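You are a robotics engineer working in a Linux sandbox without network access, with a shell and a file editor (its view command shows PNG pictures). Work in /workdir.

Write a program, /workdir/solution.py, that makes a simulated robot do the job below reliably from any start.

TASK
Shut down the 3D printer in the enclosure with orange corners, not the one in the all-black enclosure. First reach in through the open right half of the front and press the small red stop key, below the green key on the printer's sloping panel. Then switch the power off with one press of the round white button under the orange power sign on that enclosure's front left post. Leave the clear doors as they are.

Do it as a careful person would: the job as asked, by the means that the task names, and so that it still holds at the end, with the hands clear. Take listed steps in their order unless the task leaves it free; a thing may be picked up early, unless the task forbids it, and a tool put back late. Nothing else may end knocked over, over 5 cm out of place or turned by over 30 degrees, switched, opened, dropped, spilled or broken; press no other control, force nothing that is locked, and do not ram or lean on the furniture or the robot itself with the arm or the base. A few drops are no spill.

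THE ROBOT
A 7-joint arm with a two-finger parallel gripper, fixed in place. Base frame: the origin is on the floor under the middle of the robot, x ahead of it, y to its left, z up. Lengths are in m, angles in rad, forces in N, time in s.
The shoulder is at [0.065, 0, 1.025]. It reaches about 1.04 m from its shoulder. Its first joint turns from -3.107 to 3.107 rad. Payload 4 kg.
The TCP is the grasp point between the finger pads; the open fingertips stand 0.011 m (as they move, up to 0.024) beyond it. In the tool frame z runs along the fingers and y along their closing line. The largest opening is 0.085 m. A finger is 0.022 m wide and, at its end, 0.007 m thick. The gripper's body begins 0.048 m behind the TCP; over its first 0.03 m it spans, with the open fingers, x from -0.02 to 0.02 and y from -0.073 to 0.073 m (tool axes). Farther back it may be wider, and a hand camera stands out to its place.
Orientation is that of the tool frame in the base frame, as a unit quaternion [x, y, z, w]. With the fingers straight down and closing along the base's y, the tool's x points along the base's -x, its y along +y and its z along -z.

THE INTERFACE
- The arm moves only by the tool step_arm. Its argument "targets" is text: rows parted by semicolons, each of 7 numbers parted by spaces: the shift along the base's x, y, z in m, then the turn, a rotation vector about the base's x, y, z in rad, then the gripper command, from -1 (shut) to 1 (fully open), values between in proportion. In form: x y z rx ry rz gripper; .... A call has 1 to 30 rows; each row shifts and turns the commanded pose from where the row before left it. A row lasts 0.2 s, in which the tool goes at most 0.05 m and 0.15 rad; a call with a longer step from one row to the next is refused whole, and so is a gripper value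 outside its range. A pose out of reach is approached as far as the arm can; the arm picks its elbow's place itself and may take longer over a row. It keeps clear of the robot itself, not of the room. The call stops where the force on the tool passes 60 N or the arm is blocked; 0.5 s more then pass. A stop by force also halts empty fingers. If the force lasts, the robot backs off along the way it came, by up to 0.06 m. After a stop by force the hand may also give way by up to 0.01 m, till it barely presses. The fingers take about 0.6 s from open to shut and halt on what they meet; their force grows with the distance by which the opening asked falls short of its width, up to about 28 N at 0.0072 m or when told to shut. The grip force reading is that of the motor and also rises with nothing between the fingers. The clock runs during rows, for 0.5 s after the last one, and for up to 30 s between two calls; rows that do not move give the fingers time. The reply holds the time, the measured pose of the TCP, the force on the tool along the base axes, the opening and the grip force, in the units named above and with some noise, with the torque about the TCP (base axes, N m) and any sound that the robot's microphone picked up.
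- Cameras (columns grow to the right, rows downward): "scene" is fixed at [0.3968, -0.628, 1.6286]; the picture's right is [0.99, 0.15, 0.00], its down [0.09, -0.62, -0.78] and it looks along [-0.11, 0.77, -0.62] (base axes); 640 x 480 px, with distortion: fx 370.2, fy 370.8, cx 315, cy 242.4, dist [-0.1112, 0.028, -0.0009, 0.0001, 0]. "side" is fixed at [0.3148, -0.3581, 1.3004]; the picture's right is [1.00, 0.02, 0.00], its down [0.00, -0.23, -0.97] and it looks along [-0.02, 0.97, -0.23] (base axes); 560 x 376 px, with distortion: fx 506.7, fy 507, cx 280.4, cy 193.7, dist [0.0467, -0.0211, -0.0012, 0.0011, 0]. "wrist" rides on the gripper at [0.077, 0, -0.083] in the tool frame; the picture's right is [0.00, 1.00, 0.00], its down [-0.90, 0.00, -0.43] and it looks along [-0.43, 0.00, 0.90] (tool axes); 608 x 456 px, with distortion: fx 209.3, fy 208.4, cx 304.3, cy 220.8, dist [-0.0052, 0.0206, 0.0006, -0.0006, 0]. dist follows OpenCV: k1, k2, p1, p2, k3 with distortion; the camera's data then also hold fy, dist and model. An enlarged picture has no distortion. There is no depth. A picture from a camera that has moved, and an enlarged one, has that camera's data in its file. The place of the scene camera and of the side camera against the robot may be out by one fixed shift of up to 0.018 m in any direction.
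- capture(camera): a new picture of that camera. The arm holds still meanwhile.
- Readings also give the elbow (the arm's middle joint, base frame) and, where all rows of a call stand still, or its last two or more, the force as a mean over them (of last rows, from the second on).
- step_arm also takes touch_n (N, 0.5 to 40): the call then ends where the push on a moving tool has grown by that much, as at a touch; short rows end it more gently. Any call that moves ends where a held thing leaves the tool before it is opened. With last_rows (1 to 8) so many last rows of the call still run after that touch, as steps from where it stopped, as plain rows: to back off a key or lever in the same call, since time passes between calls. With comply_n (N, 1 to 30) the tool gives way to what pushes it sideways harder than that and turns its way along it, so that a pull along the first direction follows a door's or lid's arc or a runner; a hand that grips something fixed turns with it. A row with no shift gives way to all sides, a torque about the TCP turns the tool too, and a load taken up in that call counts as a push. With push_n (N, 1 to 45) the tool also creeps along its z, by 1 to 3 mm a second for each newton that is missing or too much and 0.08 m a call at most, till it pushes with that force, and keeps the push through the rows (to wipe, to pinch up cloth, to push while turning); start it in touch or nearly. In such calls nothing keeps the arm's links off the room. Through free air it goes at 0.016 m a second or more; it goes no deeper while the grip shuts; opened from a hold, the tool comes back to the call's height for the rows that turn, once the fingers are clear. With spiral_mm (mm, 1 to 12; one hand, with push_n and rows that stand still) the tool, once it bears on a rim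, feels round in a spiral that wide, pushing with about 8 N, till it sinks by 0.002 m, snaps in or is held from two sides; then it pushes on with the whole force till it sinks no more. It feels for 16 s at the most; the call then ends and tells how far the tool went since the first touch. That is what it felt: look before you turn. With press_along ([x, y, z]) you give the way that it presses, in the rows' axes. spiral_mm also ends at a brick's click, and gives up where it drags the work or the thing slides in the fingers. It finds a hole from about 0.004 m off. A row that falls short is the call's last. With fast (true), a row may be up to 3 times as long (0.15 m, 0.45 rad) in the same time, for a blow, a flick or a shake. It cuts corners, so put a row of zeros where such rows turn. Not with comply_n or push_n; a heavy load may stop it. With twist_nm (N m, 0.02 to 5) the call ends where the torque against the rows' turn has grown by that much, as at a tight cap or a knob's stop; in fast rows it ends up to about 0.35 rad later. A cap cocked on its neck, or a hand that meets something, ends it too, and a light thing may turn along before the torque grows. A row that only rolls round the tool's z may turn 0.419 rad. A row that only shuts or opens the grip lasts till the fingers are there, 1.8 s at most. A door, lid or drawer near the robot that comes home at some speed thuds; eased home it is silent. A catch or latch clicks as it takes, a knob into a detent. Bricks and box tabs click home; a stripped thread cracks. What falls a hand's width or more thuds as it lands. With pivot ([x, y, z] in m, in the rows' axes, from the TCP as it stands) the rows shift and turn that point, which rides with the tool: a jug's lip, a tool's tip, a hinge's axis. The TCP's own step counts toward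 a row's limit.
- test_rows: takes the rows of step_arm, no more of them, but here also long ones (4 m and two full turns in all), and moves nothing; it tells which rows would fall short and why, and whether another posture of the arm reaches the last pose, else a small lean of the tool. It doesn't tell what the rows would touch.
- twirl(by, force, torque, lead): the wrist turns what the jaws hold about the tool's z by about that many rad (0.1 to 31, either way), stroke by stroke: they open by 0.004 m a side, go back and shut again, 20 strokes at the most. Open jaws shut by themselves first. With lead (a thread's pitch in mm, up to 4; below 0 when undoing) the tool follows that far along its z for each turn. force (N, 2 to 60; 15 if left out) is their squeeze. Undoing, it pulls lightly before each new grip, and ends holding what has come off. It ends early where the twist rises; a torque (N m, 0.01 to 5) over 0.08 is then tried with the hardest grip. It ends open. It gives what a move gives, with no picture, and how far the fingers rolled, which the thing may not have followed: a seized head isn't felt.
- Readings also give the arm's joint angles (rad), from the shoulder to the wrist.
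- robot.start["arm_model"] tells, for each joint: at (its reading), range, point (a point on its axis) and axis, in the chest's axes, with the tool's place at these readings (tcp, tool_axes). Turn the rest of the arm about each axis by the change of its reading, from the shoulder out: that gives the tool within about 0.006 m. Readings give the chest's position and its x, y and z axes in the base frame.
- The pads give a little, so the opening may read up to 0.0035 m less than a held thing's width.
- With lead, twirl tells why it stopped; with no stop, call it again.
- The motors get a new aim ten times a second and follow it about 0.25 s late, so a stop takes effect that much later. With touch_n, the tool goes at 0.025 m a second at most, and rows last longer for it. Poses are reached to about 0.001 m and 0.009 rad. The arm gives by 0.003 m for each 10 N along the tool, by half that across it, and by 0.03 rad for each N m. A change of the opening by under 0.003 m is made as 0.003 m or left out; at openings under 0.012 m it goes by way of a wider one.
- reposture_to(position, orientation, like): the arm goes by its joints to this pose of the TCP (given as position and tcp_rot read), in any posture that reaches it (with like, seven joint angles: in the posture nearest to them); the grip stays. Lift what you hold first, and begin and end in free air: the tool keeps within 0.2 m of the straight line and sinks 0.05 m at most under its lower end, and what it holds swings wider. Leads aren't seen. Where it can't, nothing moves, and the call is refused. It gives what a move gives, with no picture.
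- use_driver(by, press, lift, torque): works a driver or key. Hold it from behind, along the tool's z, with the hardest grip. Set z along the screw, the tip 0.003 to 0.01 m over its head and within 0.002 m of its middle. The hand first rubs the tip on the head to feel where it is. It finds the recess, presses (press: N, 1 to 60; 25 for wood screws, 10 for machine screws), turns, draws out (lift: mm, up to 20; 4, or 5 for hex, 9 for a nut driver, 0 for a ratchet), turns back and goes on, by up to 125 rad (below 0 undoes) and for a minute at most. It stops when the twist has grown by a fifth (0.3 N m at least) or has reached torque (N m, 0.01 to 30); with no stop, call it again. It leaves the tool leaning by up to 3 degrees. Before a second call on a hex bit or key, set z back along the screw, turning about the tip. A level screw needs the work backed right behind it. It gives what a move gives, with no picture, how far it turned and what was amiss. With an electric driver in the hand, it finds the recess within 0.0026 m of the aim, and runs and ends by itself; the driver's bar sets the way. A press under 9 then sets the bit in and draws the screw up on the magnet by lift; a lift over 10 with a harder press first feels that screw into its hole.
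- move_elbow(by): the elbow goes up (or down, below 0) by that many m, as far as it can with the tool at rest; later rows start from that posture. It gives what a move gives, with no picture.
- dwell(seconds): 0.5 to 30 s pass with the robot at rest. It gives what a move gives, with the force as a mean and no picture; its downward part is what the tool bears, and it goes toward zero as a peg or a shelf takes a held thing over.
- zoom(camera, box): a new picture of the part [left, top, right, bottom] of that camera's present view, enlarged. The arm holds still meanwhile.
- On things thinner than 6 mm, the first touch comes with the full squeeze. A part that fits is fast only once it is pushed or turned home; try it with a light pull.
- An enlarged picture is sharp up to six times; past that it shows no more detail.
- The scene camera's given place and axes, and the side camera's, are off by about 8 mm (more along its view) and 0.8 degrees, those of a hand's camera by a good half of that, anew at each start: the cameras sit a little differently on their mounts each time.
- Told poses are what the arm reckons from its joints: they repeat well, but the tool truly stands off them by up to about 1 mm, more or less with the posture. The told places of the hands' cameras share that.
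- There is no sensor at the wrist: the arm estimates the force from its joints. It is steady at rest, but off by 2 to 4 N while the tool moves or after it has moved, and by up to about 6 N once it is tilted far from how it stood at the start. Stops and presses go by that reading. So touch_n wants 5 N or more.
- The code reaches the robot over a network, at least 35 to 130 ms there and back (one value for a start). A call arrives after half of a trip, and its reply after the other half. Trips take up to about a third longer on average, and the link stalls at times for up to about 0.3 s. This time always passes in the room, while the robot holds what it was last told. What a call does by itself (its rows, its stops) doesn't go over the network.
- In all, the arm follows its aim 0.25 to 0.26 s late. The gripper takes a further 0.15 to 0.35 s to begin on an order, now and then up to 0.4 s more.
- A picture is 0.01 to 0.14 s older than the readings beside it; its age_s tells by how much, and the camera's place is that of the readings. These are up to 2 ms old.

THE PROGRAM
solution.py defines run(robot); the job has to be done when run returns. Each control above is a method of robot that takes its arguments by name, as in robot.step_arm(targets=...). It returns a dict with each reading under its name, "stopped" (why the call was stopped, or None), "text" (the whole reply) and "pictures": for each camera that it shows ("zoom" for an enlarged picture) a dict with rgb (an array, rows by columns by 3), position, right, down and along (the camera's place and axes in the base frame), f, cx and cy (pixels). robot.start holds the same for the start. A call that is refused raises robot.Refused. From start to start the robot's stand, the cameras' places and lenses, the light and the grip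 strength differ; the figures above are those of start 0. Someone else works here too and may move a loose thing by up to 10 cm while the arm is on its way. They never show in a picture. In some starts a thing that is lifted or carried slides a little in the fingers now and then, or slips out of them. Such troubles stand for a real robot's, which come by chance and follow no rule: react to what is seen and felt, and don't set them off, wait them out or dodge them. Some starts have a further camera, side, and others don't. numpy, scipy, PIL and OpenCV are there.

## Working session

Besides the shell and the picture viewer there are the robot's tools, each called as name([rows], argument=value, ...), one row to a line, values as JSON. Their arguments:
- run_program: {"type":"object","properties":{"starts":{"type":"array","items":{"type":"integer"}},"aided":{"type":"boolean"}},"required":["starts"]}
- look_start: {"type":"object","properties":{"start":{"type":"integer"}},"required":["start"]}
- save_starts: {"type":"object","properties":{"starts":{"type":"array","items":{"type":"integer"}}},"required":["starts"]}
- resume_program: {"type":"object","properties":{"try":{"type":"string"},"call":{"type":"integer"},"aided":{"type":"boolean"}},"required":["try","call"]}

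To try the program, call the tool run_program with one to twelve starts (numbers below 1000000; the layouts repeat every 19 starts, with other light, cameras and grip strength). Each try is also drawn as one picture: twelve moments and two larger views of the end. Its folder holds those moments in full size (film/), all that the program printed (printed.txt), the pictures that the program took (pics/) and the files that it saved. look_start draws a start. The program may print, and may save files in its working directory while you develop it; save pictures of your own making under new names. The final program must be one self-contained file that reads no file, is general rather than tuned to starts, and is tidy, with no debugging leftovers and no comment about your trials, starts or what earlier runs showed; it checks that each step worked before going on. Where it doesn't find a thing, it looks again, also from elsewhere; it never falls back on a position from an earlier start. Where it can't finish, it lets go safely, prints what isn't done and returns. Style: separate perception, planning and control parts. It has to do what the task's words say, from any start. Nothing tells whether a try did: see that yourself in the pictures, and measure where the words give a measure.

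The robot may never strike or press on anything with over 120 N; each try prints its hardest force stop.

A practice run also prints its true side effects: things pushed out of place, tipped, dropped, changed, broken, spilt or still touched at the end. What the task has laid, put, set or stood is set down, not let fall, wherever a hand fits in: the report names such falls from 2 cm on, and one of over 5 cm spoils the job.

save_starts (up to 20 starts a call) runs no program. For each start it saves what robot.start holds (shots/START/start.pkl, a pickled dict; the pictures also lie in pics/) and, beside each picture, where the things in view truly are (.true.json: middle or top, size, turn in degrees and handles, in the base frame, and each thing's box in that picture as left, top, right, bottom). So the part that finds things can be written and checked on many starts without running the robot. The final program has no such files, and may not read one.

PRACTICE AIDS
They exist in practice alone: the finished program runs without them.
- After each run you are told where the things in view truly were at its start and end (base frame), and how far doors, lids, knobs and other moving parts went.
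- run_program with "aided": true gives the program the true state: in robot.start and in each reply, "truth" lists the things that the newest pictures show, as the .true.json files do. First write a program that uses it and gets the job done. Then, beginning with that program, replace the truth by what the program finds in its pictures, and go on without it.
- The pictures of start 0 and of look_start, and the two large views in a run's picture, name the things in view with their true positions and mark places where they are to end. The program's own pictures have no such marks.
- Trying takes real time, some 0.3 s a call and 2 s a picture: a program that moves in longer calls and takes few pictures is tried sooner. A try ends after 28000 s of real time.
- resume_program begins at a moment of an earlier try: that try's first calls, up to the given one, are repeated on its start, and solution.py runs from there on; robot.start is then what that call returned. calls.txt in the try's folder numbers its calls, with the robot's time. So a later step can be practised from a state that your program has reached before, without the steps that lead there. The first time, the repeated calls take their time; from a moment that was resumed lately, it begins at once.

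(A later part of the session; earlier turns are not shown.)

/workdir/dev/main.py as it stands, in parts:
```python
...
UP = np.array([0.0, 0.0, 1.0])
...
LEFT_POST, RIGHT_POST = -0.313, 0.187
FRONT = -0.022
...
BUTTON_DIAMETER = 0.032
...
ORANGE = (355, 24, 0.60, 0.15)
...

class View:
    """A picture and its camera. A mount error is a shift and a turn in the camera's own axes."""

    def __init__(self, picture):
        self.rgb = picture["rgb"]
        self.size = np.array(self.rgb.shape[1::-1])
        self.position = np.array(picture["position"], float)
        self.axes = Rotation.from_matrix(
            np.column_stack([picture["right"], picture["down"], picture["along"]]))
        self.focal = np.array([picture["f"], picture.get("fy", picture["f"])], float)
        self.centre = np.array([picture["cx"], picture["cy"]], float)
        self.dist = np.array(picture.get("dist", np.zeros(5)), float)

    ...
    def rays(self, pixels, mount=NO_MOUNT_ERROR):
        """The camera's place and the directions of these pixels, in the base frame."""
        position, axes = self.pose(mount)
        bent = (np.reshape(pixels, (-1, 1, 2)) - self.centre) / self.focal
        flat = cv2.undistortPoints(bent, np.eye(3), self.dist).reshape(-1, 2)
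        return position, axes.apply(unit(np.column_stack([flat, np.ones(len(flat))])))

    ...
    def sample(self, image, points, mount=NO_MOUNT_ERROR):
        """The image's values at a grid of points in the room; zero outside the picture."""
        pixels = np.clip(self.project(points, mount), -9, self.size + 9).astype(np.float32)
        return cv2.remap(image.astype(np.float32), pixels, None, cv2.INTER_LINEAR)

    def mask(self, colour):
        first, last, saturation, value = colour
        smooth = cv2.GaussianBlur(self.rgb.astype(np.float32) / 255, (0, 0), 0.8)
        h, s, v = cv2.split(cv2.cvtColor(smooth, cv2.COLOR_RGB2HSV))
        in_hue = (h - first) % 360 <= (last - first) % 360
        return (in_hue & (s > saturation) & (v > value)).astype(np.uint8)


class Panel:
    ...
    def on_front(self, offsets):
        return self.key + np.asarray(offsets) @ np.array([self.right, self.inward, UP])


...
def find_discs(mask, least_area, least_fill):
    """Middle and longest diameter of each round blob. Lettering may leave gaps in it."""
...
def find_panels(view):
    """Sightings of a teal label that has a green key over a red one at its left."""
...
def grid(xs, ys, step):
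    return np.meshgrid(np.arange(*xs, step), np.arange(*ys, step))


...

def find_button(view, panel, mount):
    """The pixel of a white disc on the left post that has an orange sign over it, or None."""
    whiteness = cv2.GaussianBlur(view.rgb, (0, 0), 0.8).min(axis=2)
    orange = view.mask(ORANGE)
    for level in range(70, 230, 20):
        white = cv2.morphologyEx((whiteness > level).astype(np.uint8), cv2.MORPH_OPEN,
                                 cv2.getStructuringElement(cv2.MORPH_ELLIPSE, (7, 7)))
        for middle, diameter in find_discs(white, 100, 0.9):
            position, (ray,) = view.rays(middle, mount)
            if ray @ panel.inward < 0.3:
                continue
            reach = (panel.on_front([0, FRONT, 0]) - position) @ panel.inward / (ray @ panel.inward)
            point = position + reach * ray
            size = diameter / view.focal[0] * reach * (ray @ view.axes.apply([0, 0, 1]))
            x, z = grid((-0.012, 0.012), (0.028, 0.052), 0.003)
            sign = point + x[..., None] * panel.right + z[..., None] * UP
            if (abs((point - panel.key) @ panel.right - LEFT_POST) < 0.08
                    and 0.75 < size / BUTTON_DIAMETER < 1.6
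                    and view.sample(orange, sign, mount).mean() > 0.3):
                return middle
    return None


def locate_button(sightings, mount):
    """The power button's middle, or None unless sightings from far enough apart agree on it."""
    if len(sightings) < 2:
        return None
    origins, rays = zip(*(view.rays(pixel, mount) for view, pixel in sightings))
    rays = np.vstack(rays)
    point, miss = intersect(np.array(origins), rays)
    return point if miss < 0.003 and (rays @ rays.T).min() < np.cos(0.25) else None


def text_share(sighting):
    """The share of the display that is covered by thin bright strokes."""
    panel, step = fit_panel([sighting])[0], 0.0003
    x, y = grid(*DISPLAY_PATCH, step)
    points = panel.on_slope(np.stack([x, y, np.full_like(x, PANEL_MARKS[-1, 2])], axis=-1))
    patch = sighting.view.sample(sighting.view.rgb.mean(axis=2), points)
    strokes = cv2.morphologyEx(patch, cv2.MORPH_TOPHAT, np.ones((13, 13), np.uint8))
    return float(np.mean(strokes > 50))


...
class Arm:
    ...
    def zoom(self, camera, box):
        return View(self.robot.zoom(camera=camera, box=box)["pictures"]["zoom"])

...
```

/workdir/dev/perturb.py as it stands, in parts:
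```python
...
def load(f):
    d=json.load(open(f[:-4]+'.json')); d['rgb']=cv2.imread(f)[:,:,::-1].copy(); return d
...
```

View /tmp/m.png

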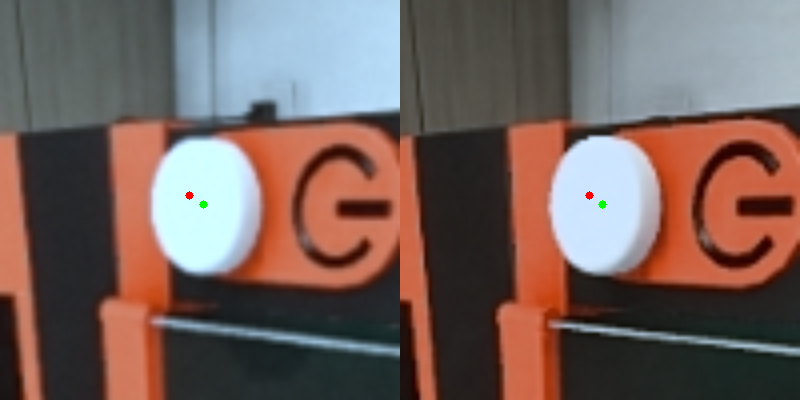

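```bash
cd /workdir; cp dev/main.py dev/main_v2.py; python3 - <<'EOF'
s=open('dev/main.py').read()
s=s.replace('''class View:
''','''def white_balanced(rgb):
    """The picture scaled to 0..1, with the cast of its greyish parts taken out."""
    image = cv2.GaussianBlur(rgb.astype(np.float32) / 255, (0, 0), 0.8)
    pixels = image[::4, ::4].reshape(-1, 3)
    low, high = pixels.min(axis=1), pixels.max(axis=1)
    grey = pixels[(low > 0.6 * high) & (low > 0.1) & (high < 0.95)]
    if len(grey) == 0:
        return image
    return image / np.median(grey / grey.mean(axis=1, keepdims=True), axis=0)


class View:
''')
s=s.replace('''        self.rgb = picture["rgb"]
''','''        self.rgb = white_balanced(picture["rgb"])
''')
s=s.replace('''        smooth = cv2.GaussianBlur(self.rgb.astype(np.float32) / 255, (0, 0), 0.8)
        h, s, v = cv2.split(cv2.cvtColor(smooth, cv2.COLOR_RGB2HSV))
''','''        h, s, v = cv2.split(cv2.cvtColor(self.rgb, cv2.COLOR_RGB2HSV))
''')
a=s.index("def find_button("); b=s.index("def locate_button(")
s=s[:a]+'''def find_button(view, panel, mount):
    """The pixel of a white disc on the left post that has an orange sign over it, or None."""
    whiteness, orange = view.rgb.min(axis=2), view.mask(ORANGE)
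    middles = []
    for level in np.arange(0.25, 0.9, 0.05):
        white = cv2.morphologyEx((whiteness > level).astype(np.uint8), cv2.MORPH_OPEN,
                                 cv2.getStructuringElement(cv2.MORPH_ELLIPSE, (7, 7)))
        for middle, diameter in find_discs(white, 100, 0.9):
            position, (ray,) = view.rays(middle, mount)
            if ray @ panel.inward < 0.3:
                continue
            reach = (panel.on_front([0, FRONT, 0]) - position) @ panel.inward / (ray @ panel.inward)
            point = position + reach * ray
            size = diameter / view.focal[0] * reach * (ray @ view.axes.apply([0, 0, 1]))
            x, z = grid((-0.012, 0.012), (0.028, 0.052), 0.003)
            sign = point + x[..., None] * panel.right + z[..., None] * UP
            if (abs((point - panel.key) @ panel.right - LEFT_POST) < 0.08
                    and 0.75 < size / BUTTON_DIAMETER < 1.6
                    and view.sample(orange, sign, mount).mean() > 0.3):
                middles.append(middle)
    return np.median(middles, axis=0) if middles else None


'''+s[b:]
s=s.replace("strokes > 50","strokes > 0.18")
open('dev/main.py','w').write(s)
EOF
cat > dev/hues.py <<'EOF'
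from perturb import *
import main_v2 as old
ds=sorted(glob.glob('runs/011_*')+glob.glob('runs/016_*')+glob.glob('runs/022_*'))
H={}
for d in ds:
    for f in sorted(glob.glob(d+'/pics/*zoom.png')):
        x=load(f); vo=old.View(x); ss=old.find_panels(vo)
        if not ss: continue
        s=ss[0]; r=np.linalg.norm(s.pixels[0]-s.pixels[1])*.35
        yy,xx=np.mgrid[:vo.size[1],:vo.size[0]]
        q=np.zeros(yy.shape,np.uint8); cv2.fillConvexPoly(q,s.pixels[2:].astype(np.int32),1)
        M={'red':(np.hypot(xx-s.pixels[0][0],yy-s.pixels[0][1])<r)&(vo.mask(old.RED)>0),'green':(np.hypot(xx-s.pixels[1][0],yy-s.pixels[1][1])<r)&(vo.mask(old.GREEN)>0),'teal':(q>0)&(vo.mask(old.TEAL)>0)}
        hsv=cv2.cvtColor(View(x).rgb,cv2.COLOR_RGB2HSV); hsv[...,0]=(hsv[...,0]+60)%360-60
        for k,m in M.items(): H.setdefault(k,[]).append(np.median(hsv[m],axis=0))
    for f in sorted(glob.glob(d+'/pics/*wrist.png')+glob.glob(d+'/pics/*scene.png')):
        x=load(f); vo=old.View(x); m=cv2.erode(vo.mask(old.ORANGE),np.ones((3,3)))>0
        hsv=cv2.cvtColor(View(x).rgb,cv2.COLOR_RGB2HSV); hsv[...,0]=(hsv[...,0]+60)%360-60
        if m.sum()>50: H.setdefault('orange',[]).append(np.median(hsv[m],axis=0))
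for k,v in H.items(): print(k,len(v),np.percentile(v,[0,2,50,98,100],axis=0).T.round(2).tolist())
EOF
OMP_NUM_THREADS=1 timeout 550 python3 dev/hues.py 2>&1 | tail
```

```text
red 212 [[1.6, 4.58, 7.6, 12.4, 13.81], [0.39, 0.44, 0.62, 0.73, 0.76], [0.63, 0.71, 0.89, 0.96, 0.99]]
green 212 [[129.24, 130.55, 134.8, 142.29, 148.68], [0.4, 0.43, 0.54, 0.6, 0.61], [0.43, 0.47, 0.66, 0.96, 0.99]]
teal 212 [[170.99, 171.43, 174.04, 179.52, 182.18], [0.64, 0.7, 0.79, 0.84, 0.84], [0.54, 0.57, 0.77, 0.98, 1.02]]
orange 312 [[11.24, 13.14, 15.89, 19.54, 20.16], [0.62, 0.72, 0.82, 0.94, 0.96], [0.49, 0.53, 0.7, 0.88, 0.98]]
```

```bash
cd /workdir && wc dev/main.py dev/main_v2.py && cat dev/main.py
```

```text
  675  3425 30523 dev/main.py
  665  3367 30071 dev/main_v2.py
 1340  6792 60594 total
"""Shut down the 3D printer in the enclosure with orange corners.

The program looks for printer panels in the cameras' pictures and keeps the one that has orange
corner brackets around it. It measures that panel with the hand camera from several sides, which
also shows how the camera sits on its mount. With the shut fingertips it presses the stop key and
then the power button, listens for each click, and looks whether the display has gone dark.

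Lengths are in m, angles in rad, forces in N.
"""
from collections import namedtuple

import cv2
import numpy as np
from scipy.optimize import least_squares
from scipy.spatial.transform import Rotation

UP = np.array([0.0, 0.0, 1.0])

# The printer's panel, from the stop key's face: to the right, up the slope, into the panel.
PANEL_MARKS = np.array([
    [0.0, 0.0, 0.0],              # red stop key
    [0.0, 0.0217, 0.0],           # green key
    [0.0284, -0.0148, 0.0026],    # the teal label's corners, anticlockwise from the lower left
    [0.0879, -0.0148, 0.0026],
    [0.0879, 0.0366, 0.0026],
    [0.0284, 0.0366, 0.0026]])
PANEL_DIP = np.radians(43)        # of the keys' travel, below the level
DISPLAY_PATCH = ((-0.062, -0.029), (0.009, 0.028))    # the text to the right of the shut door

# The enclosure's front, from the stop key: to the right, inward, upward.
LEFT_POST, RIGHT_POST = -0.313, 0.187
FRONT = -0.022
BRACKET_HEIGHTS = (-0.085, -0.018, 0.400)
BUTTON_DIAMETER = 0.032
BUTTON_HALF_LENGTH = 0.005

# The shut fingers, from the TCP.
TIP_LENGTH = 0.024
TIP_HALF_THICKNESS = 0.007


class NotDone(Exception):
    """A step of the job could not be carried out."""


def unit(vector):
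    return vector / np.linalg.norm(vector, axis=-1, keepdims=True)


# ------------------------------------------------------------------------------------------------
# Perception
# ------------------------------------------------------------------------------------------------

# Hue from, hue to (degrees), least saturation, least value.
RED = (340, 24, 0.35, 0.15)
GREEN = (80, 152, 0.30, 0.12)
TEAL = (145, 195, 0.30, 0.12)
ORANGE = (355, 24, 0.60, 0.15)

NO_MOUNT_ERROR = np.zeros(6)
Sighting = namedtuple("Sighting", "view pixels")


def white_balanced(rgb):
    """The picture scaled to 0..1, with the cast of its greyish parts taken out."""
    image = cv2.GaussianBlur(rgb.astype(np.float32) / 255, (0, 0), 0.8)
    pixels = image[::4, ::4].reshape(-1, 3)
    low, high = pixels.min(axis=1), pixels.max(axis=1)
    grey = pixels[(low > 0.6 * high) & (low > 0.1) & (high < 0.95)]
    if len(grey) == 0:
        return image
    return image / np.median(grey / grey.mean(axis=1, keepdims=True), axis=0)


class View:
    """A picture and its camera. A mount error is a shift and a turn in the camera's own axes."""

    def __init__(self, picture):
        self.rgb = white_balanced(picture["rgb"])
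        self.size = np.array(self.rgb.shape[1::-1])
        self.position = np.array(picture["position"], float)
        self.axes = Rotation.from_matrix(
            np.column_stack([picture["right"], picture["down"], picture["along"]]))
        self.focal = np.array([picture["f"], picture.get("fy", picture["f"])], float)
        self.centre = np.array([picture["cx"], picture["cy"]], float)
        self.dist = np.array(picture.get("dist", np.zeros(5)), float)

    def pose(self, mount):
        return (self.position + self.axes.apply(mount[:3]),
                self.axes * Rotation.from_rotvec(mount[3:]))

    def project(self, points, mount=NO_MOUNT_ERROR):
        position, axes = self.pose(mount)
        local = (points - position) @ axes.as_matrix()
        depth = np.maximum(local[..., 2], 1e-3)
        x, y = local[..., 0] / depth, local[..., 1] / depth
        k1, k2, p1, p2, k3 = self.dist
        r2 = np.minimum(x * x + y * y, 4.0)
        gain = 1 + r2 * (k1 + r2 * (k2 + r2 * k3))
        bent = np.stack([x * gain + 2 * p1 * x * y + p2 * (r2 + 2 * x * x),
                         y * gain + 2 * p2 * x * y + p1 * (r2 + 2 * y * y)], axis=-1)
        return bent * self.focal + self.centre

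    def rays(self, pixels, mount=NO_MOUNT_ERROR):
        """The camera's place and the directions of these pixels, in the base frame."""
        position, axes = self.pose(mount)
        bent = (np.reshape(pixels, (-1, 1, 2)) - self.centre) / self.focal
        flat = cv2.undistortPoints(bent, np.eye(3), self.dist).reshape(-1, 2)
        return position, axes.apply(unit(np.column_stack([flat, np.ones(len(flat))])))

    def shows(self, points, mount=NO_MOUNT_ERROR):
        pixels = self.project(points, mount)
        return bool(np.all((pixels > 0) & (pixels < self.size - 1)))

    def sample(self, image, points, mount=NO_MOUNT_ERROR):
        """The image's values at a grid of points in the room; zero outside the picture."""
        pixels = np.clip(self.project(points, mount), -9, self.size + 9).astype(np.float32)
        return cv2.remap(image.astype(np.float32), pixels, None, cv2.INTER_LINEAR)

    def mask(self, colour):
        first, last, saturation, value = colour
        h, s, v = cv2.split(cv2.cvtColor(self.rgb, cv2.COLOR_RGB2HSV))
        in_hue = (h - first) % 360 <= (last - first) % 360
        return (in_hue & (s > saturation) & (v > value)).astype(np.uint8)


class Panel:
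    """Where a printer's panel is: the stop key's face, and the way that the keys travel."""

    def __init__(self, key, yaw, dip=PANEL_DIP):
        self.key, self.yaw, self.dip = key, yaw, dip
        self.inward = np.array([np.cos(yaw), np.sin(yaw), 0.0])
        self.right = np.cross(self.inward, UP)
        self.travel = self.inward * np.cos(dip) - UP * np.sin(dip)
        self.uphill = np.cross(self.right, self.travel)

    def on_slope(self, offsets):
        return self.key + np.asarray(offsets) @ np.array([self.right, self.uphill, self.travel])

    def on_front(self, offsets):
        return self.key + np.asarray(offsets) @ np.array([self.right, self.inward, UP])


def outlines(mask, least_area):
    found = cv2.findContours(mask, cv2.RETR_EXTERNAL, cv2.CHAIN_APPROX_NONE)[0]
    return sorted((c for c in found if cv2.contourArea(c) >= least_area),
                  key=cv2.contourArea, reverse=True)


def find_discs(mask, least_area, least_fill):
    """Middle and longest diameter of each round blob. Lettering may leave gaps in it."""
    discs = []
    for outline in outlines(mask, least_area):
        hull = cv2.convexHull(outline)
        if len(hull) < 6 or cv2.contourArea(outline) < least_fill * cv2.contourArea(hull):
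            continue
        m = cv2.moments(hull)
        scatter = np.array([[m["mu20"], m["mu11"]], [m["mu11"], m["mu02"]]]) / m["m00"]
        middle = np.array([m["m10"], m["m01"]]) / m["m00"]
        short, long = 4 * np.sqrt(np.abs(np.linalg.eigvalsh(scatter)))
        offsets = hull[:, 0] - middle
        rim = np.sqrt(np.sum(offsets @ np.linalg.pinv(scatter) * offsets, axis=1)) / 2
        if short > 0.35 * long and rim.max() < 1.1 + 2 / long:
            discs.append((middle, long))
    return discs


def fit_quadrangle(outline):
    """The corners where the four straight sides of an outline meet, or None."""
    hull = cv2.convexHull(outline)
    rough = cv2.approxPolyDP(hull, 0.04 * cv2.arcLength(hull, True), True)[:, 0].astype(float)
    if len(rough) != 4 or cv2.contourArea(outline) < 0.85 * cv2.contourArea(hull):
        return None
    points, sides = outline[:, 0].astype(np.float32), []
    for a, b in zip(rough, np.roll(rough, -1, axis=0)):
        length, way = np.linalg.norm(b - a), unit(b - a)
        along, across = (points - a) @ way, (points - a) @ [-way[1], way[0]]
        on_side = (abs(along / length - 0.5) < 0.38) & (abs(across) < 2 + 0.06 * length)
        if on_side.sum() < 5:
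            return None
        dx, dy, x, y = cv2.fitLine(points[on_side], cv2.DIST_HUBER, 0, 0.01, 0.01).ravel()
        sides.append(np.cross([x, y, 1], [x + dx, y + dy, 1]))
    corners = np.cross(np.roll(sides, 1, axis=0), sides)
    return corners[:, :2] / corners[:, 2:]


def intersect(origins, directions):
    """The point nearest to all these lines, and its largest distance from one of them."""
    across = np.eye(3) - directions[:, :, None] * directions[:, None, :]
    point = np.linalg.lstsq(across.sum(0), np.einsum("nij,nj->i", across, origins), rcond=None)[0]
    return point, np.linalg.norm(np.cross(point - origins, directions), axis=1).max()


def rough_panel(sighting):
    """A panel's pose from one picture: the label's level edges give its yaw."""
    position, rays = sighting.view.rays(sighting.pixels)
    level = np.cross(np.cross(rays[2], rays[3]) + np.cross(rays[5], rays[4]), UP)
    right = level * np.sign(level @ (rays[3] - rays[2]))
    yaw = np.arctan2(right[0], -right[1])
    key, miss = intersect(position - Panel(np.zeros(3), yaw).on_slope(PANEL_MARKS), rays)
    return Panel(key, yaw), miss if (key - position) @ rays[0] > 0 else np.inf


def fit_panel(sightings):
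    """The panel, the camera's mount error and the marks' misfit, from one camera's sightings."""
    guess, _ = rough_panel(sightings[-1])
    usual = np.array([PANEL_DIP, 1.0, *NO_MOUNT_ERROR])
    spread = np.array([0.03, 0.01] + [0.005] * 3 + [0.008] * 3)
    mark_noise = 0.0003

    def residuals(x):
        marks = Panel(x[:3], x[3], x[4]).on_slope(PANEL_MARKS * x[5])
        misses = [(view.project(marks, x[6:]) - pixels) / view.focal
                  * np.linalg.norm(guess.key - view.position) for view, pixels in sightings]
        return np.concatenate([(x[4:] - usual) / spread, np.ravel(misses) / mark_noise])

    fit = least_squares(residuals, [*guess.key, guess.yaw, *usual], x_scale="jac")
    misfit = mark_noise * np.sqrt(np.mean(fit.fun[len(usual):] ** 2))
    return Panel(fit.x[:3], fit.x[3], fit.x[4]), fit.x[6:], misfit


def find_panels(view):
    """Sightings of a teal label that has a green key over a red one at its left."""
    reds, greens = (find_discs(view.mask(colour), 15, 0.3) for colour in (RED, GREEN))
    pairs = [(red, green) for red, red_size in reds for green, green_size in greens
             if 0.6 < red_size / green_size < 1.6 and np.linalg.norm(red - green) < 2.5 * red_size]
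    sightings = []
    for outline in outlines(view.mask(TEAL), 200):
        corners = fit_quadrangle(outline)
        if corners is None or np.any((corners < 2) | (corners > view.size - 3)):
            continue
        middle = corners.mean(axis=0)
        for red, green in pairs:
            basis = np.array([middle - (red + green) / 2, green - red])
            x, y = ((corners - middle) @ np.linalg.pinv(basis)).T
            sighting = Sighting(view, np.vstack([red, green, corners[np.argsort(np.arctan2(y, x))]]))
            if rough_panel(sighting)[1] < 0.004 and fit_panel([sighting])[2] < 0.001:
                sightings.append(sighting)
    return sightings


def zoom_box(view, middle, width):
    """A box in the picture's own shape, as near to that middle as the picture's edges allow."""
    half = view.size / view.size[0] * np.clip(width, view.size[0] / 6, view.size[0]) / 2
    middle = np.clip(middle, half, view.size - half)
    return [int(v) for v in (*(middle - half), *(middle + half))]


def box_around(view, panel):
    """A box that holds the keys, the label and the display where they are expected."""
    pixels = view.project(panel.on_slope([[x, y, 0] for x in (-0.07, 0.11) for y in (-0.04, 0.06)]))
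    width = np.max(np.ptp(pixels, axis=0) * view.size[0] / view.size)
    return zoom_box(view, (pixels.min(axis=0) + pixels.max(axis=0)) / 2, width)


def label_boxes(view):
    """Boxes that between them hold each teal blob and the room for two keys beside it."""
    boxes = []
    for outline in outlines(view.mask(TEAL), 20):
        middle, radius = cv2.minEnclosingCircle(outline)
        low, high = np.array(middle) - 2 * radius, np.array(middle) + 2 * radius
        if not any(np.all(box[:2] <= low) and np.all(box[2:] >= high) for box in boxes):
            boxes.append(zoom_box(view, middle, max(view.size[0] / 4, 7 * radius)))
    return boxes


def grid(xs, ys, step):
    return np.meshgrid(np.arange(*xs, step), np.arange(*ys, step))


def has_orange_corners(view, panel):
    """Whether most of the corner brackets that this picture would show are orange."""
    orange, step = view.mask(ORANGE), 0.004
    in_view = found = 0
    for post in (LEFT_POST, RIGHT_POST):
        for height in BRACKET_HEIGHTS:
            x, z = grid((post - 0.035, post + 0.035), (height - 0.022, height + 0.022), step)
            points = panel.on_front(np.stack([x, np.full_like(x, FRONT), z], axis=-1))
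            is_orange = view.sample(orange, points).sum() * step ** 2 > 0.0003
            found += is_orange
            in_view += is_orange or view.shows(points)
    return found >= 3 and found > in_view / 2


def find_button(view, panel, mount):
    """The pixel of a white disc on the left post that has an orange sign over it, or None."""
    whiteness, orange = view.rgb.min(axis=2), view.mask(ORANGE)
    middles = []
    for level in np.arange(0.25, 0.9, 0.05):
        white = cv2.morphologyEx((whiteness > level).astype(np.uint8), cv2.MORPH_OPEN,
                                 cv2.getStructuringElement(cv2.MORPH_ELLIPSE, (7, 7)))
        for middle, diameter in find_discs(white, 100, 0.9):
            position, (ray,) = view.rays(middle, mount)
            if ray @ panel.inward < 0.3:
                continue
            reach = (panel.on_front([0, FRONT, 0]) - position) @ panel.inward / (ray @ panel.inward)
            point = position + reach * ray
            size = diameter / view.focal[0] * reach * (ray @ view.axes.apply([0, 0, 1]))
            x, z = grid((-0.012, 0.012), (0.028, 0.052), 0.003)
            sign = point + x[..., None] * panel.right + z[..., None] * UP
            if (abs((point - panel.key) @ panel.right - LEFT_POST) < 0.08
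                    and 0.75 < size / BUTTON_DIAMETER < 1.6
                    and view.sample(orange, sign, mount).mean() > 0.3):
                middles.append(middle)
    return np.median(middles, axis=0) if middles else None


def locate_button(sightings, mount):
    """The power button's middle, or None unless sightings from far enough apart agree on it."""
    if len(sightings) < 2:
        return None
    origins, rays = zip(*(view.rays(pixel, mount) for view, pixel in sightings))
    rays = np.vstack(rays)
    point, miss = intersect(np.array(origins), rays)
    return point if miss < 0.003 and (rays @ rays.T).min() < np.cos(0.25) else None


def text_share(sighting):
    """The share of the display that is covered by thin bright strokes."""
    panel, step = fit_panel([sighting])[0], 0.0003
    x, y = grid(*DISPLAY_PATCH, step)
    points = panel.on_slope(np.stack([x, y, np.full_like(x, PANEL_MARKS[-1, 2])], axis=-1))
    patch = sighting.view.sample(sighting.view.rgb.mean(axis=2), points)
< truncated lines 328-340 >
...the control
SEARCH_RADIUS = 0.38              # the hand stays this near to the robot while it searches

# Postures of the arm. The first joint counts from the hand's bearing; None leaves a joint free.
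UPRIGHT = (0.0, 0.0, 0.0, None, 0.0, None, None)          # far from the joints' ends
ELBOW_RIGHT = (-0.8, 0.5, -1.2, None, 1.5, 1.0, -0.3)     # away from the robot's own mast


def hand(yaw, dip, roll):
    """Fingers toward that yaw, dipping below the level, with the camera rolled from the top."""
    ahead = np.array([np.cos(yaw), np.sin(yaw), 0.0])
    z = ahead * np.cos(dip) - UP * np.sin(dip)
    x = ahead * np.sin(dip) + UP * np.cos(dip)
    upright = Rotation.from_matrix(np.column_stack([x, np.cross(z, x), z]))
    return upright * Rotation.from_rotvec([0, 0, roll])


def shifted(pose, shift):
    return Pose(pose.position + shift, pose.rotation)


def straight(start, goal, step=0.03, turn=0.11):
    """The poses after each of equal rows from start to goal."""
    shift = goal.position - start.position
    spin = (goal.rotation * start.rotation.inv()).as_rotvec()
    count = int(max(np.linalg.norm(shift) / step, np.linalg.norm(spin) / turn)) + 1
    return [Pose(start.position + t * shift, Rotation.from_rotvec(t * spin) * start.rotation)
            for t in np.linspace(0, 1, count + 1)[1:]]


def swing(start, goal):
    """Like straight, but round the robot's upright axis, so as to stay off the robot itself."""
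    a, b = (complex(*pose.position[:2]) for pose in (start, goal))
    poses = straight(start, goal, step=0.02)
    places = a * (b / a) ** np.linspace(0, 1, len(poses) + 1)[1:]
    return [Pose(np.array([place.real, place.imag, pose.position[2]]), pose.rotation)
            for place, pose in zip(places, poses)]


def lookouts(start):
    """Places to search from, each with the hand hanging down and with it looking outward."""
    x, y, z = start.position
    radius = min(np.hypot(x, y), SEARCH_RADIUS)
    for yaw in np.arctan2(y, x) + np.radians([0, -25, -50, 25, 50, 75, -75]):
        place = np.array([radius * np.cos(yaw), radius * np.sin(yaw), z])
        yield (Pose(place, hand(yaw, DOWN, CAMERA_LEFT)),
               Pose(place, hand(yaw, np.radians(60), CAMERA_OVER)))


def ready_pose(panel, dip=np.radians(70)):
    """Well in front of the enclosure, clear of both doors."""
    return Pose(panel.on_front([-0.06, -0.26, 0.20]), hand(panel.yaw, dip, CAMERA_LEFT))


def key_pose(panel, gap, roll):
    """Square to the panel, with the fingertips that far from the stop key."""
    return Pose(panel.key - (gap + TIP_LENGTH) * panel.travel, hand(panel.yaw, panel.dip, roll))


def between_pose(panel):
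    """Halfway from the stop key to the power button, in front of the shut door."""
    return Pose(panel.on_front([-0.12, -0.16, 0.14]), hand(panel.yaw, panel.dip, CAMERA_OVER))


def post_lookouts(panel, lift):
    """Poses that show the foot of the left post from different sides."""
    return [Pose(panel.on_front([LEFT_POST + right, inward, up + lift]),
                 hand(panel.yaw, dip, CAMERA_LEFT))
            for right, inward, up, dip in ((0.08, -0.15, 0.14, 0.75), (0.05, -0.12, 0.03, 0.55),
                                           (0.10, -0.13, 0.07, 0.65), (0.04, -0.14, 0.16, 0.85))]


def button_pose(panel, button, gap, dip):
    """With the fingertips' upper edge, which leads, that far before the power button."""
    rotation = hand(panel.yaw, dip, CAMERA_LEFT)
    edge = rotation.apply([0, TIP_HALF_THICKNESS, TIP_LENGTH])
    return Pose(button - (BUTTON_HALF_LENGTH + gap) * panel.inward - edge, rotation)


# ------------------------------------------------------------------------------------------------
# Control
# ------------------------------------------------------------------------------------------------

MAX_ROWS = 30
GUARD_FORCE = 12                  # ends an approach that meets something
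MAX_PRESS_FORCE = 40
PRESS_ROW = 0.004                 # the length of a row in a press
KEY_DEPTH = 0.008                 # a press aims this far past the face: travel and the arm's give
BUTTON_DEPTH = 0.011


class Arm:
    """Moves the hand with the fingers shut. Every move begins and ends in free air."""

    def __init__(self, robot):
        self.robot = robot
        self.reading = robot.start

    @property
    def pose(self):
        return Pose(np.array(self.reading["position"]), Rotation.from_quat(self.reading["tcp_rot"]))

    @property
    def force(self):
        return np.array(self.reading["ft_force"])

    def capture(self, camera):
        return View(self.robot.capture(camera=camera)["pictures"][camera])

    def zoom(self, camera, box):
        return View(self.robot.zoom(camera=camera, box=box)["pictures"]["zoom"])

    def rows(self, poses):
        steps = [(*(b.position - a.position), *(b.rotation * a.rotation.inv()).as_rotvec())
                 for a, b in zip([self.pose, *poses], poses[:MAX_ROWS])]
        return "; ".join(" ".join(f"{v:.5f}" for v in step) + " -1" for step in steps)

    def reaches(self, poses):
        return "would fall short" not in self.robot.test_rows(targets=self.rows(poses))

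    def follow(self, poses, **guard):
        """Whether the rows ran to their end."""
        self.reading = self.robot.step_arm(targets=self.rows(poses), **guard)
        return not self.reading["stopped"]

    def is_at(self, goal):
        return (np.linalg.norm(self.pose.position - goal.position) < 0.003
                and (self.pose.rotation * goal.rotation.inv()).magnitude() < 0.03)

    def try_move(self, goal, path=straight, **guard):
        """Whether the hand got there. If it is stopped on its way, it goes back."""
        start = self.pose
        for _ in range(3):
            if self.is_at(goal):
                return True
            poses = [*path(self.pose, goal), goal]
            if not self.reaches(poses):
                return False
            if not self.follow(poses, **guard):
                print(f"The hand was stopped ({self.reading['stopped']}) and goes back.")
                self.follow(path(self.pose, start))
                return False
        return self.is_at(goal)

    def move(self, goal):
        if not self.try_move(goal):
            raise NotDone(f"the hand can't get to {np.round(goal.position, 3)}")

    def travel(self, goal):
        """A long way: on the level, round the robot or else straight, and then up or down."""
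        level = shifted(goal, UP * (self.pose.position - goal.position))
        return any(self.try_move(level, path) for path in (swing, straight)) and self.try_move(goal)

    def reposture(self, posture):
        """Keep the hand's pose and bring the joints near to that posture."""
        joints = self.reading["joint angles"]
        like = [now if wish is None else wish for now, wish in zip(joints, posture)]
        x, y, _ = self.pose.position - self.robot.start["arm_model"]["point"][0]
        like[0] += float(np.arctan2(y, x))
        if np.allclose(like, joints, rtol=0, atol=0.3):
            return
        try:
            self.reading = self.robot.reposture_to(
                position=self.reading["position"], orientation=self.reading["tcp_rot"], like=like)
        except self.robot.Refused:
            print("The arm keeps its posture.")

    def push(self, shift):
        return self.follow(straight(self.pose, shifted(self.pose, shift), step=PRESS_ROW))

    def press(self, before, way, depth):
        """Go to the pose before a control, press it once and come back. Whether it clicked.

        One steady stroke takes the control to its end, since a finger that lingers at the
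        switching point may work it twice. A stiff control is pushed on without letting go.
        """
        start = self.pose
        if not self.try_move(before, touch_n=GUARD_FORCE):
            return False
        idle, gone = self.force, 0.0
        for stroke in [PRESS_GAP + depth] + [PRESS_ROW] * 3:
            stopped = not self.push(stroke * way)
            gone += stroke
            clicked = "click" in str(self.reading.get("heard"))
            if clicked or stopped or (idle - self.force) @ way > MAX_PRESS_FORCE:
                break
        self.follow(straight(self.pose, shifted(self.pose, -gone * way), step=3 * PRESS_ROW))
        self.try_move(start)
        return clicked


# ------------------------------------------------------------------------------------------------
# The job
# ------------------------------------------------------------------------------------------------

RETRY_OFFSETS = (0.0, 0.02, 0.04)     # each new attempt looks from a little farther off
LIT_TEXT_SHARE = 0.03


class Shutdown:
    def __init__(self, robot):
        self.arm = Arm(robot)
        self.cameras = [name for name in ("scene", "side") if name in robot.start["pictures"]]
        self.panel = None
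        self.mount = NO_MOUNT_ERROR
        self.to_do = ["press the stop key", "switch the power off", "see that the display is dark"]

    def search(self, cameras):
        """The panel of the printer in the enclosure with orange corners, or None."""
        for camera in cameras:
            view = self.arm.capture(camera)
            for box in label_boxes(view)[:20]:
                for sighting in find_panels(self.arm.zoom(camera, box)):
                    panel = fit_panel([sighting])[0]
                    if has_orange_corners(view, panel):
                        return panel
        return None

    def search_by_hand(self):
        """Like search, from several places; the fixed cameras may see past the arm by then."""
        for hanging, looking in lookouts(self.arm.pose):
            if self.arm.travel(hanging):
                self.arm.reposture(UPRIGHT)
                self.arm.try_move(looking)
                panel = self.search(["wrist", *self.cameras])
                self.arm.move(hanging)
                if panel is not None:
                    return panel
        raise NotDone("no printer was seen in an enclosure with orange corners")

    def go_to_printer(self):
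        self.panel = self.search(self.cameras) or self.search_by_hand()
        if not self.arm.travel(ready_pose(self.panel, DOWN)):
            raise NotDone("the hand can't get in front of the enclosure")
        self.arm.reposture(UPRIGHT)

    def sight_panel(self):
        """The hand camera's sighting of the chosen panel, or None."""
        view = self.arm.capture("wrist")
        for box in [box_around(view, self.panel), *label_boxes(view)[:4]]:
            for sighting in find_panels(self.arm.zoom("wrist", box)):
                if np.linalg.norm(rough_panel(sighting)[0].key - self.panel.key) < 0.15:
                    return sighting
        return None

    def measure_panel(self, offset):
        """Look while rolling about the line of the press. Whether the looks agree."""
        sightings = []
        for plan in (lambda: ready_pose(self.panel),
                     lambda: key_pose(self.panel, VIEW_GAP + offset, CAMERA_LEFT),
                     lambda: key_pose(self.panel, VIEW_GAP + offset, CAMERA_OVER),
                     lambda: key_pose(self.panel, VIEW_GAP + offset, CAMERA_RIGHT),
                     lambda: key_pose(self.panel, 0.10 + offset, CAMERA_RIGHT)):
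            sighting = self.sight_panel() if self.arm.try_move(plan()) else None
            if sighting is not None:
                sightings.append(sighting)
                self.panel, self.mount, misfit = fit_panel(sightings)
        return len(sightings) >= 4 and misfit < 0.0008

    def press_stop_key(self):
        for offset in RETRY_OFFSETS:
            clicked = self.measure_panel(offset) and self.arm.press(
                key_pose(self.panel, PRESS_GAP, CAMERA_RIGHT), self.panel.travel, KEY_DEPTH)
            if clicked:
                return
            self.arm.move(key_pose(self.panel, VIEW_GAP, CAMERA_OVER))
        raise NotDone("the stop key was not seen well enough or did not click")

    def display_is_lit(self):
        """True or False, or None where the panel can't be seen."""
        for offset in RETRY_OFFSETS:
            self.arm.move(key_pose(self.panel, VIEW_GAP + offset, CAMERA_OVER))
            sighting = self.sight_panel()
            if sighting is not None:
                return text_share(sighting) > LIT_TEXT_SHARE
        return None

    def measure_button(self, poses):
        """The power button's middle, or None."""
        sightings = []
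        for pose in poses:
            if self.arm.try_move(pose):
                view = self.arm.capture("wrist")
                pixel = find_button(view, self.panel, self.mount)
                if pixel is not None:
                    sightings.append(Sighting(view, pixel))
                button = locate_button(sightings, self.mount)
                if button is not None:
                    return button
        return None

    def press_button(self, offset):
        """Go from the panel to the left post, press the button and return. Whether it clicked."""
        poses = post_lookouts(self.panel, offset)
        self.arm.move(between_pose(self.panel))
        self.arm.try_move(poses[0])
        self.arm.reposture(ELBOW_RIGHT)
        button = self.measure_button(poses)
        clicked = False
        for dip in (0.5, 0.65, 0.8) if button is not None else ():
            if self.arm.try_move(button_pose(self.panel, button, 0.045, dip)):
                clicked = self.arm.press(button_pose(self.panel, button, PRESS_GAP, dip),
                                         self.panel.inward, BUTTON_DEPTH)
                break
        self.arm.try_move(poses[0])
        self.arm.try_move(between_pose(self.panel))
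        return clicked

    def switch_off(self):
        """The button toggles, so it is tried again only where it neither clicked nor worked."""
        was_lit = self.display_is_lit()
        for offset in RETRY_OFFSETS:
            if self.press_button(offset) or (was_lit and self.display_is_lit() is False):
                return
        raise NotDone("the power button was not found or did not click")

    def check_display(self):
        lit = self.display_is_lit()
        if lit is not False:
            raise NotDone("the display is still lit" if lit else "the display can't be seen")

    def carry_out(self):
        self.go_to_printer()
        try:
            for step in (self.press_stop_key, self.switch_off, self.check_display):
                step()
                self.to_do.pop(0)
        finally:
            self.arm.try_move(between_pose(self.panel))
            self.arm.try_move(ready_pose(self.panel))


def run(robot):
    job = Shutdown(robot)
    try:
        job.carry_out()
    except (NotDone, robot.Refused) as trouble:
        print(f"Stopped: {trouble}. Not done: {', '.join(job.to_do) or 'nothing'}.")
    else:
        print("The stop key was pressed and the power is off.")
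```

```bash
cd /workdir && diff dev/main_v2.py dev/main.py; cat dev/perturb.py; cat dev/stats.py; cat dev/dbg.py
```

```text
63a64,74
> def white_balanced(rgb):
>     """The picture scaled to 0..1, with the cast of its greyish parts taken out."""
>     image = cv2.GaussianBlur(rgb.astype(np.float32) / 255, (0, 0), 0.8)
>     pixels = image[::4, ::4].reshape(-1, 3)
>     low, high = pixels.min(axis=1), pixels.max(axis=1)
>     grey = pixels[(low > 0.6 * high) & (low > 0.1) & (high < 0.95)]
>     if len(grey) == 0:
>         return image
>     return image / np.median(grey / grey.mean(axis=1, keepdims=True), axis=0)
> 
> 
68c79
<         self.rgb = picture["rgb"]
---
>         self.rgb = white_balanced(picture["rgb"])
111,112c122
<         smooth = cv2.GaussianBlur(self.rgb.astype(np.float32) / 255, (0, 0), 0.8)
<         h, s, v = cv2.split(cv2.cvtColor(smooth, cv2.COLOR_RGB2HSV))
---
>         h, s, v = cv2.split(cv2.cvtColor(self.rgb, cv2.COLOR_RGB2HSV))
277,279c287,289
<     whiteness = cv2.GaussianBlur(view.rgb, (0, 0), 0.8).min(axis=2)
<     orange = view.mask(ORANGE)
<     for level in range(70, 230, 20):
---
>     whiteness, orange = view.rgb.min(axis=2), view.mask(ORANGE)
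>     middles = []
>     for level in np.arange(0.25, 0.9, 0.05):
294,295c304,305
<                 return middle
<     return None
---
>                 middles.append(middle)
>     return np.median(middles, axis=0) if middles else None
315c325
<     return float(np.mean(strokes > 50))
---
>     return float(np.mean(strokes > 0.18))
import json, glob, sys, re, numpy as np
sys.path.insert(0,'/workdir/dev')
from main import *
from multiprocessing import Pool
def load(f):
    d=json.load(open(f[:-4]+'.json')); d['rgb']=cv2.imread(f)[:,:,::-1].copy(); return d
rng=np.random.default_rng(0)
PERT={'none':lambda a:a,'dark.6':lambda a:a*.6,'dark.45':lambda a:a*.45,'bright1.4':lambda a:a*1.4,'warm':lambda a:a*[1.12,1,.85],'cool':lambda a:a*[.88,1,1.15],
 'green':lambda a:a*[.92,1.08,.92],'magenta':lambda a:a*[1.08,.92,1.08],'blur':lambda a:cv2.GaussianBlur(a,(0,0),1.5),'noise':lambda a:a+rng.normal(0,7,a.shape),'haze':lambda a:a*.8+30}
def one(d):
    fs=sorted(glob.glob(d+'/pics/*.png')); out={}
    first=[i for i,f in enumerate(fs) if 'wrist' in f and '000_' not in f][0]
    fs=fs[first:]
    zooms=[f for f in fs if 'zoom' in f]; posts=[f for i,f in enumerate(fs) if 'wrist' in f and 'zoom' not in fs[i+1]]
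    ref=None
    for n,p in PERT.items():
        def V(f):
            x=load(f); x['rgb']=np.clip(p(x['rgb'].astype(np.float32)),0,255).astype(np.uint8); return View(x)
        S=[find_panels(V(f)) for f in zooms]
        good=[s[0] for s in S[:5] if s]
        if len(good)>=2:
            P,mount,mis=fit_panel(good)
            if ref is None: ref=(P,mount)
            e=np.linalg.norm(np.cross(P.key-ref[0].key,P.travel))
        else: e=mis=np.nan
        sb=[]
        for f in posts:
            v=V(f); px=find_button(v,*ref)
            if px is not None: sb.append(Sighting(v,px))
        b=locate_button(sb,ref[1])
        if n=='none': b0=b
        out[n]=(len(good)<5,len(good)<4,e*1e3,mis*1e3,b is None,np.nan if b is None else 1e3*np.linalg.norm(b-b0),text_share(S[5][0]) if S[5] else np.nan,text_share(S[6][0]) if S[6] else np.nan)
    return out
if __name__=='__main__':
    ds=sorted(glob.glob('runs/011_*')+glob.glob('runs/016_*')+glob.glob('runs/022_*'))
    R=Pool(4).map(one,ds); print(len(ds),'runs')
    for n in PERT:
        a=np.array([r[n] for r in R],float)
        print('%-10s <5:%2d <4:%2d keyshift %.1f misfit %.2f | nobutton %2d shift %.1f | lit>%.2f dark<%.3f unseen %d'%(n,a[:,0].sum(),a[:,1].sum(),np.nanmax(a[:,2]),np.nanmax(a[:,3]),a[:,4].sum(),np.nanmax(a[:,5]),np.nanmin(a[:,6]),np.nanmax(a[:,7]),np.isnan(a[:,6:]).sum()))
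import pickle, json, glob, sys, numpy as np
sys.path.insert(0,'/workdir/dev')
from main import *
import main
rows=[]; names={}
for i in list(range(19))+list(range(200,300)):
    s=pickle.load(open(f'shots/{i}/start.pkl','rb'))
    w=s['pictures']['wrist']; im=w['rgb'].astype(float)
    p=np.array(s['position'])
    key=None
    for c in s['pictures']:
        T=json.load(open(f'shots/{i}/pics/000_{c}.true.json'))
        T=T if isinstance(T,list) else T.get('things',T)
        for t in T:
            names[t['name']]=names.get(t['name'],0)+1
            if t['name']=='orange enclosure printer stop key': key=t['handles'][0]
    if key is None: print('no key in view',i); continue
    P=Panel(np.array(key),np.pi/4)
    PB=Panel(np.array(key)+[.567,-.52,.045],np.pi/4)
    oc=[(has_orange_corners(View(s['pictures'][c]),P),has_orange_corners(View(s['pictures'][c]),PB)) for c in ('scene','side')]
    m=im.reshape(-1,3).mean(0); g=im.mean(2)
    noise=np.median(np.abs(g-cv2.GaussianBlur(g,(0,0),1)))
    sharp=np.percentile(np.abs(cv2.Laplacian(cv2.GaussianBlur(g,(0,0),.7),-1)),99.5)/np.percentile(np.hypot(*np.gradient(cv2.GaussianBlur(g,(0,0),2))),99.5)
    rows.append((i,m.mean(),m[0]/m[1],m[2]/m[1],noise,sharp,w['f'],np.hypot(*p[:2]),np.degrees(np.arctan2(p[1],p[0])),p[2],key[0],key[1],oc[0][0],oc[1][0],oc[0][1] or oc[1][1],np.linalg.norm(np.array(w['position'])-p)))
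R=np.array(rows,float); np.save('/tmp/R.npy',R)
for k,n in enumerate('bright r/g b/g noise sharp f radius az z'.split(),1):
    o=np.argsort(R[:,k]); print(n,[(int(R[j,0]),round(R[j,k],2)) for j in o[:3]],'...',[(int(R[j,0]),round(R[j,k],2)) for j in o[-3:]])
print('layouts',np.unique(R[:,10:12].round(2),axis=0).tolist())
print('scene no corners',R[R[:,12]==0,0]); print('side no corners',R[R[:,13]==0,0]); print('black has corners',R[R[:,14]==1,0]); print('cam dist',R[:,15].min(),R[:,15].max())


# ---- development wrapper ----
_LOG = []; _ELB = []; _JOB = []
_hoc = has_orange_corners
def has_orange_corners(view, panel):
    r = _hoc(view, panel)
    _LOG.append('cand%s y%.0f %s' % (np.round(panel.key, 3).tolist(), np.degrees(panel.yaw), r))
    return r
_follow = Arm.follow
_JMAX = np.zeros(7)
def follow(self, poses, **g):
    r = _follow(self, poses, **g)
    np.maximum(_JMAX, np.abs(self.reading['joint angles']), out=_JMAX)
    _ELB.append(self.reading['elbow'])
    if self.reading.get('heard'): _LOG.append('<%s %.0fN>' % (self.reading['heard'], np.linalg.norm(self.force)))
    return r
Arm.follow = follow
_reaches = Arm.reaches
def reaches(self, poses):
    r = _reaches(self, poses)
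    if not r: _LOG.append('UNREACH%s %s' % (np.round(poses[-1].position, 3).tolist(), self.robot.test_rows(targets=self.rows(poses))['text'][:110]))
    return r
Arm.reaches = reaches
_mp = Shutdown.measure_panel
def mp(self, o):
    r = _mp(self, o); _LOG.append('key%s y%.1f d%.1f %s' % (np.round(self.panel.key, 4).tolist(), np.degrees(self.panel.yaw), np.degrees(self.panel.dip), r)); return r
Shutdown.measure_panel = mp
_sp = Shutdown.sight_panel
def sp(self):
    r = _sp(self)
    if r is None: _LOG.append('NOSIGHT')
    return r
Shutdown.sight_panel = sp
_fb = find_button
def find_button(*a):
    r = _fb(*a)
    if r is None: _LOG.append('NOBUTTON')
    return r
_mb = Shutdown.measure_button
def mb(self, p):
    r = _mb(self, p); _LOG.append('but%s' % (None if r is None else np.round(r, 4).tolist())); return r
Shutdown.measure_button = mb
_ts = text_share
def text_share(s):
    r = _ts(s); _LOG.append('txt%.2f' % r); return r
_init = Shutdown.__init__
CAMS = None
def init(self, robot):
    _init(self, robot); _JOB.append(self); _LOG.append(','.join(self.cameras))
    if CAMS is not None: self.cameras = [c for c in self.cameras if c in CAMS]
Shutdown.__init__ = init
_run = run
def run(robot):
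    _LOG.clear(); _ELB.clear(); _JMAX[:] = 0
    try: _run(robot)
    finally:
        P = _JOB[-1].panel
        if P is not None and _ELB:
            e = np.array(_ELB) - P.key; u, v = e @ P.right, e @ P.inward
            _LOG.append('elbow v<%.2f door>%.2f z>%.2f' % (v.max(), np.hypot(u - .272, v + .215).min(), np.array(_ELB)[:, 2].min()))
        print(' '.join(_LOG), 'J', _JMAX.round(1).tolist())
```

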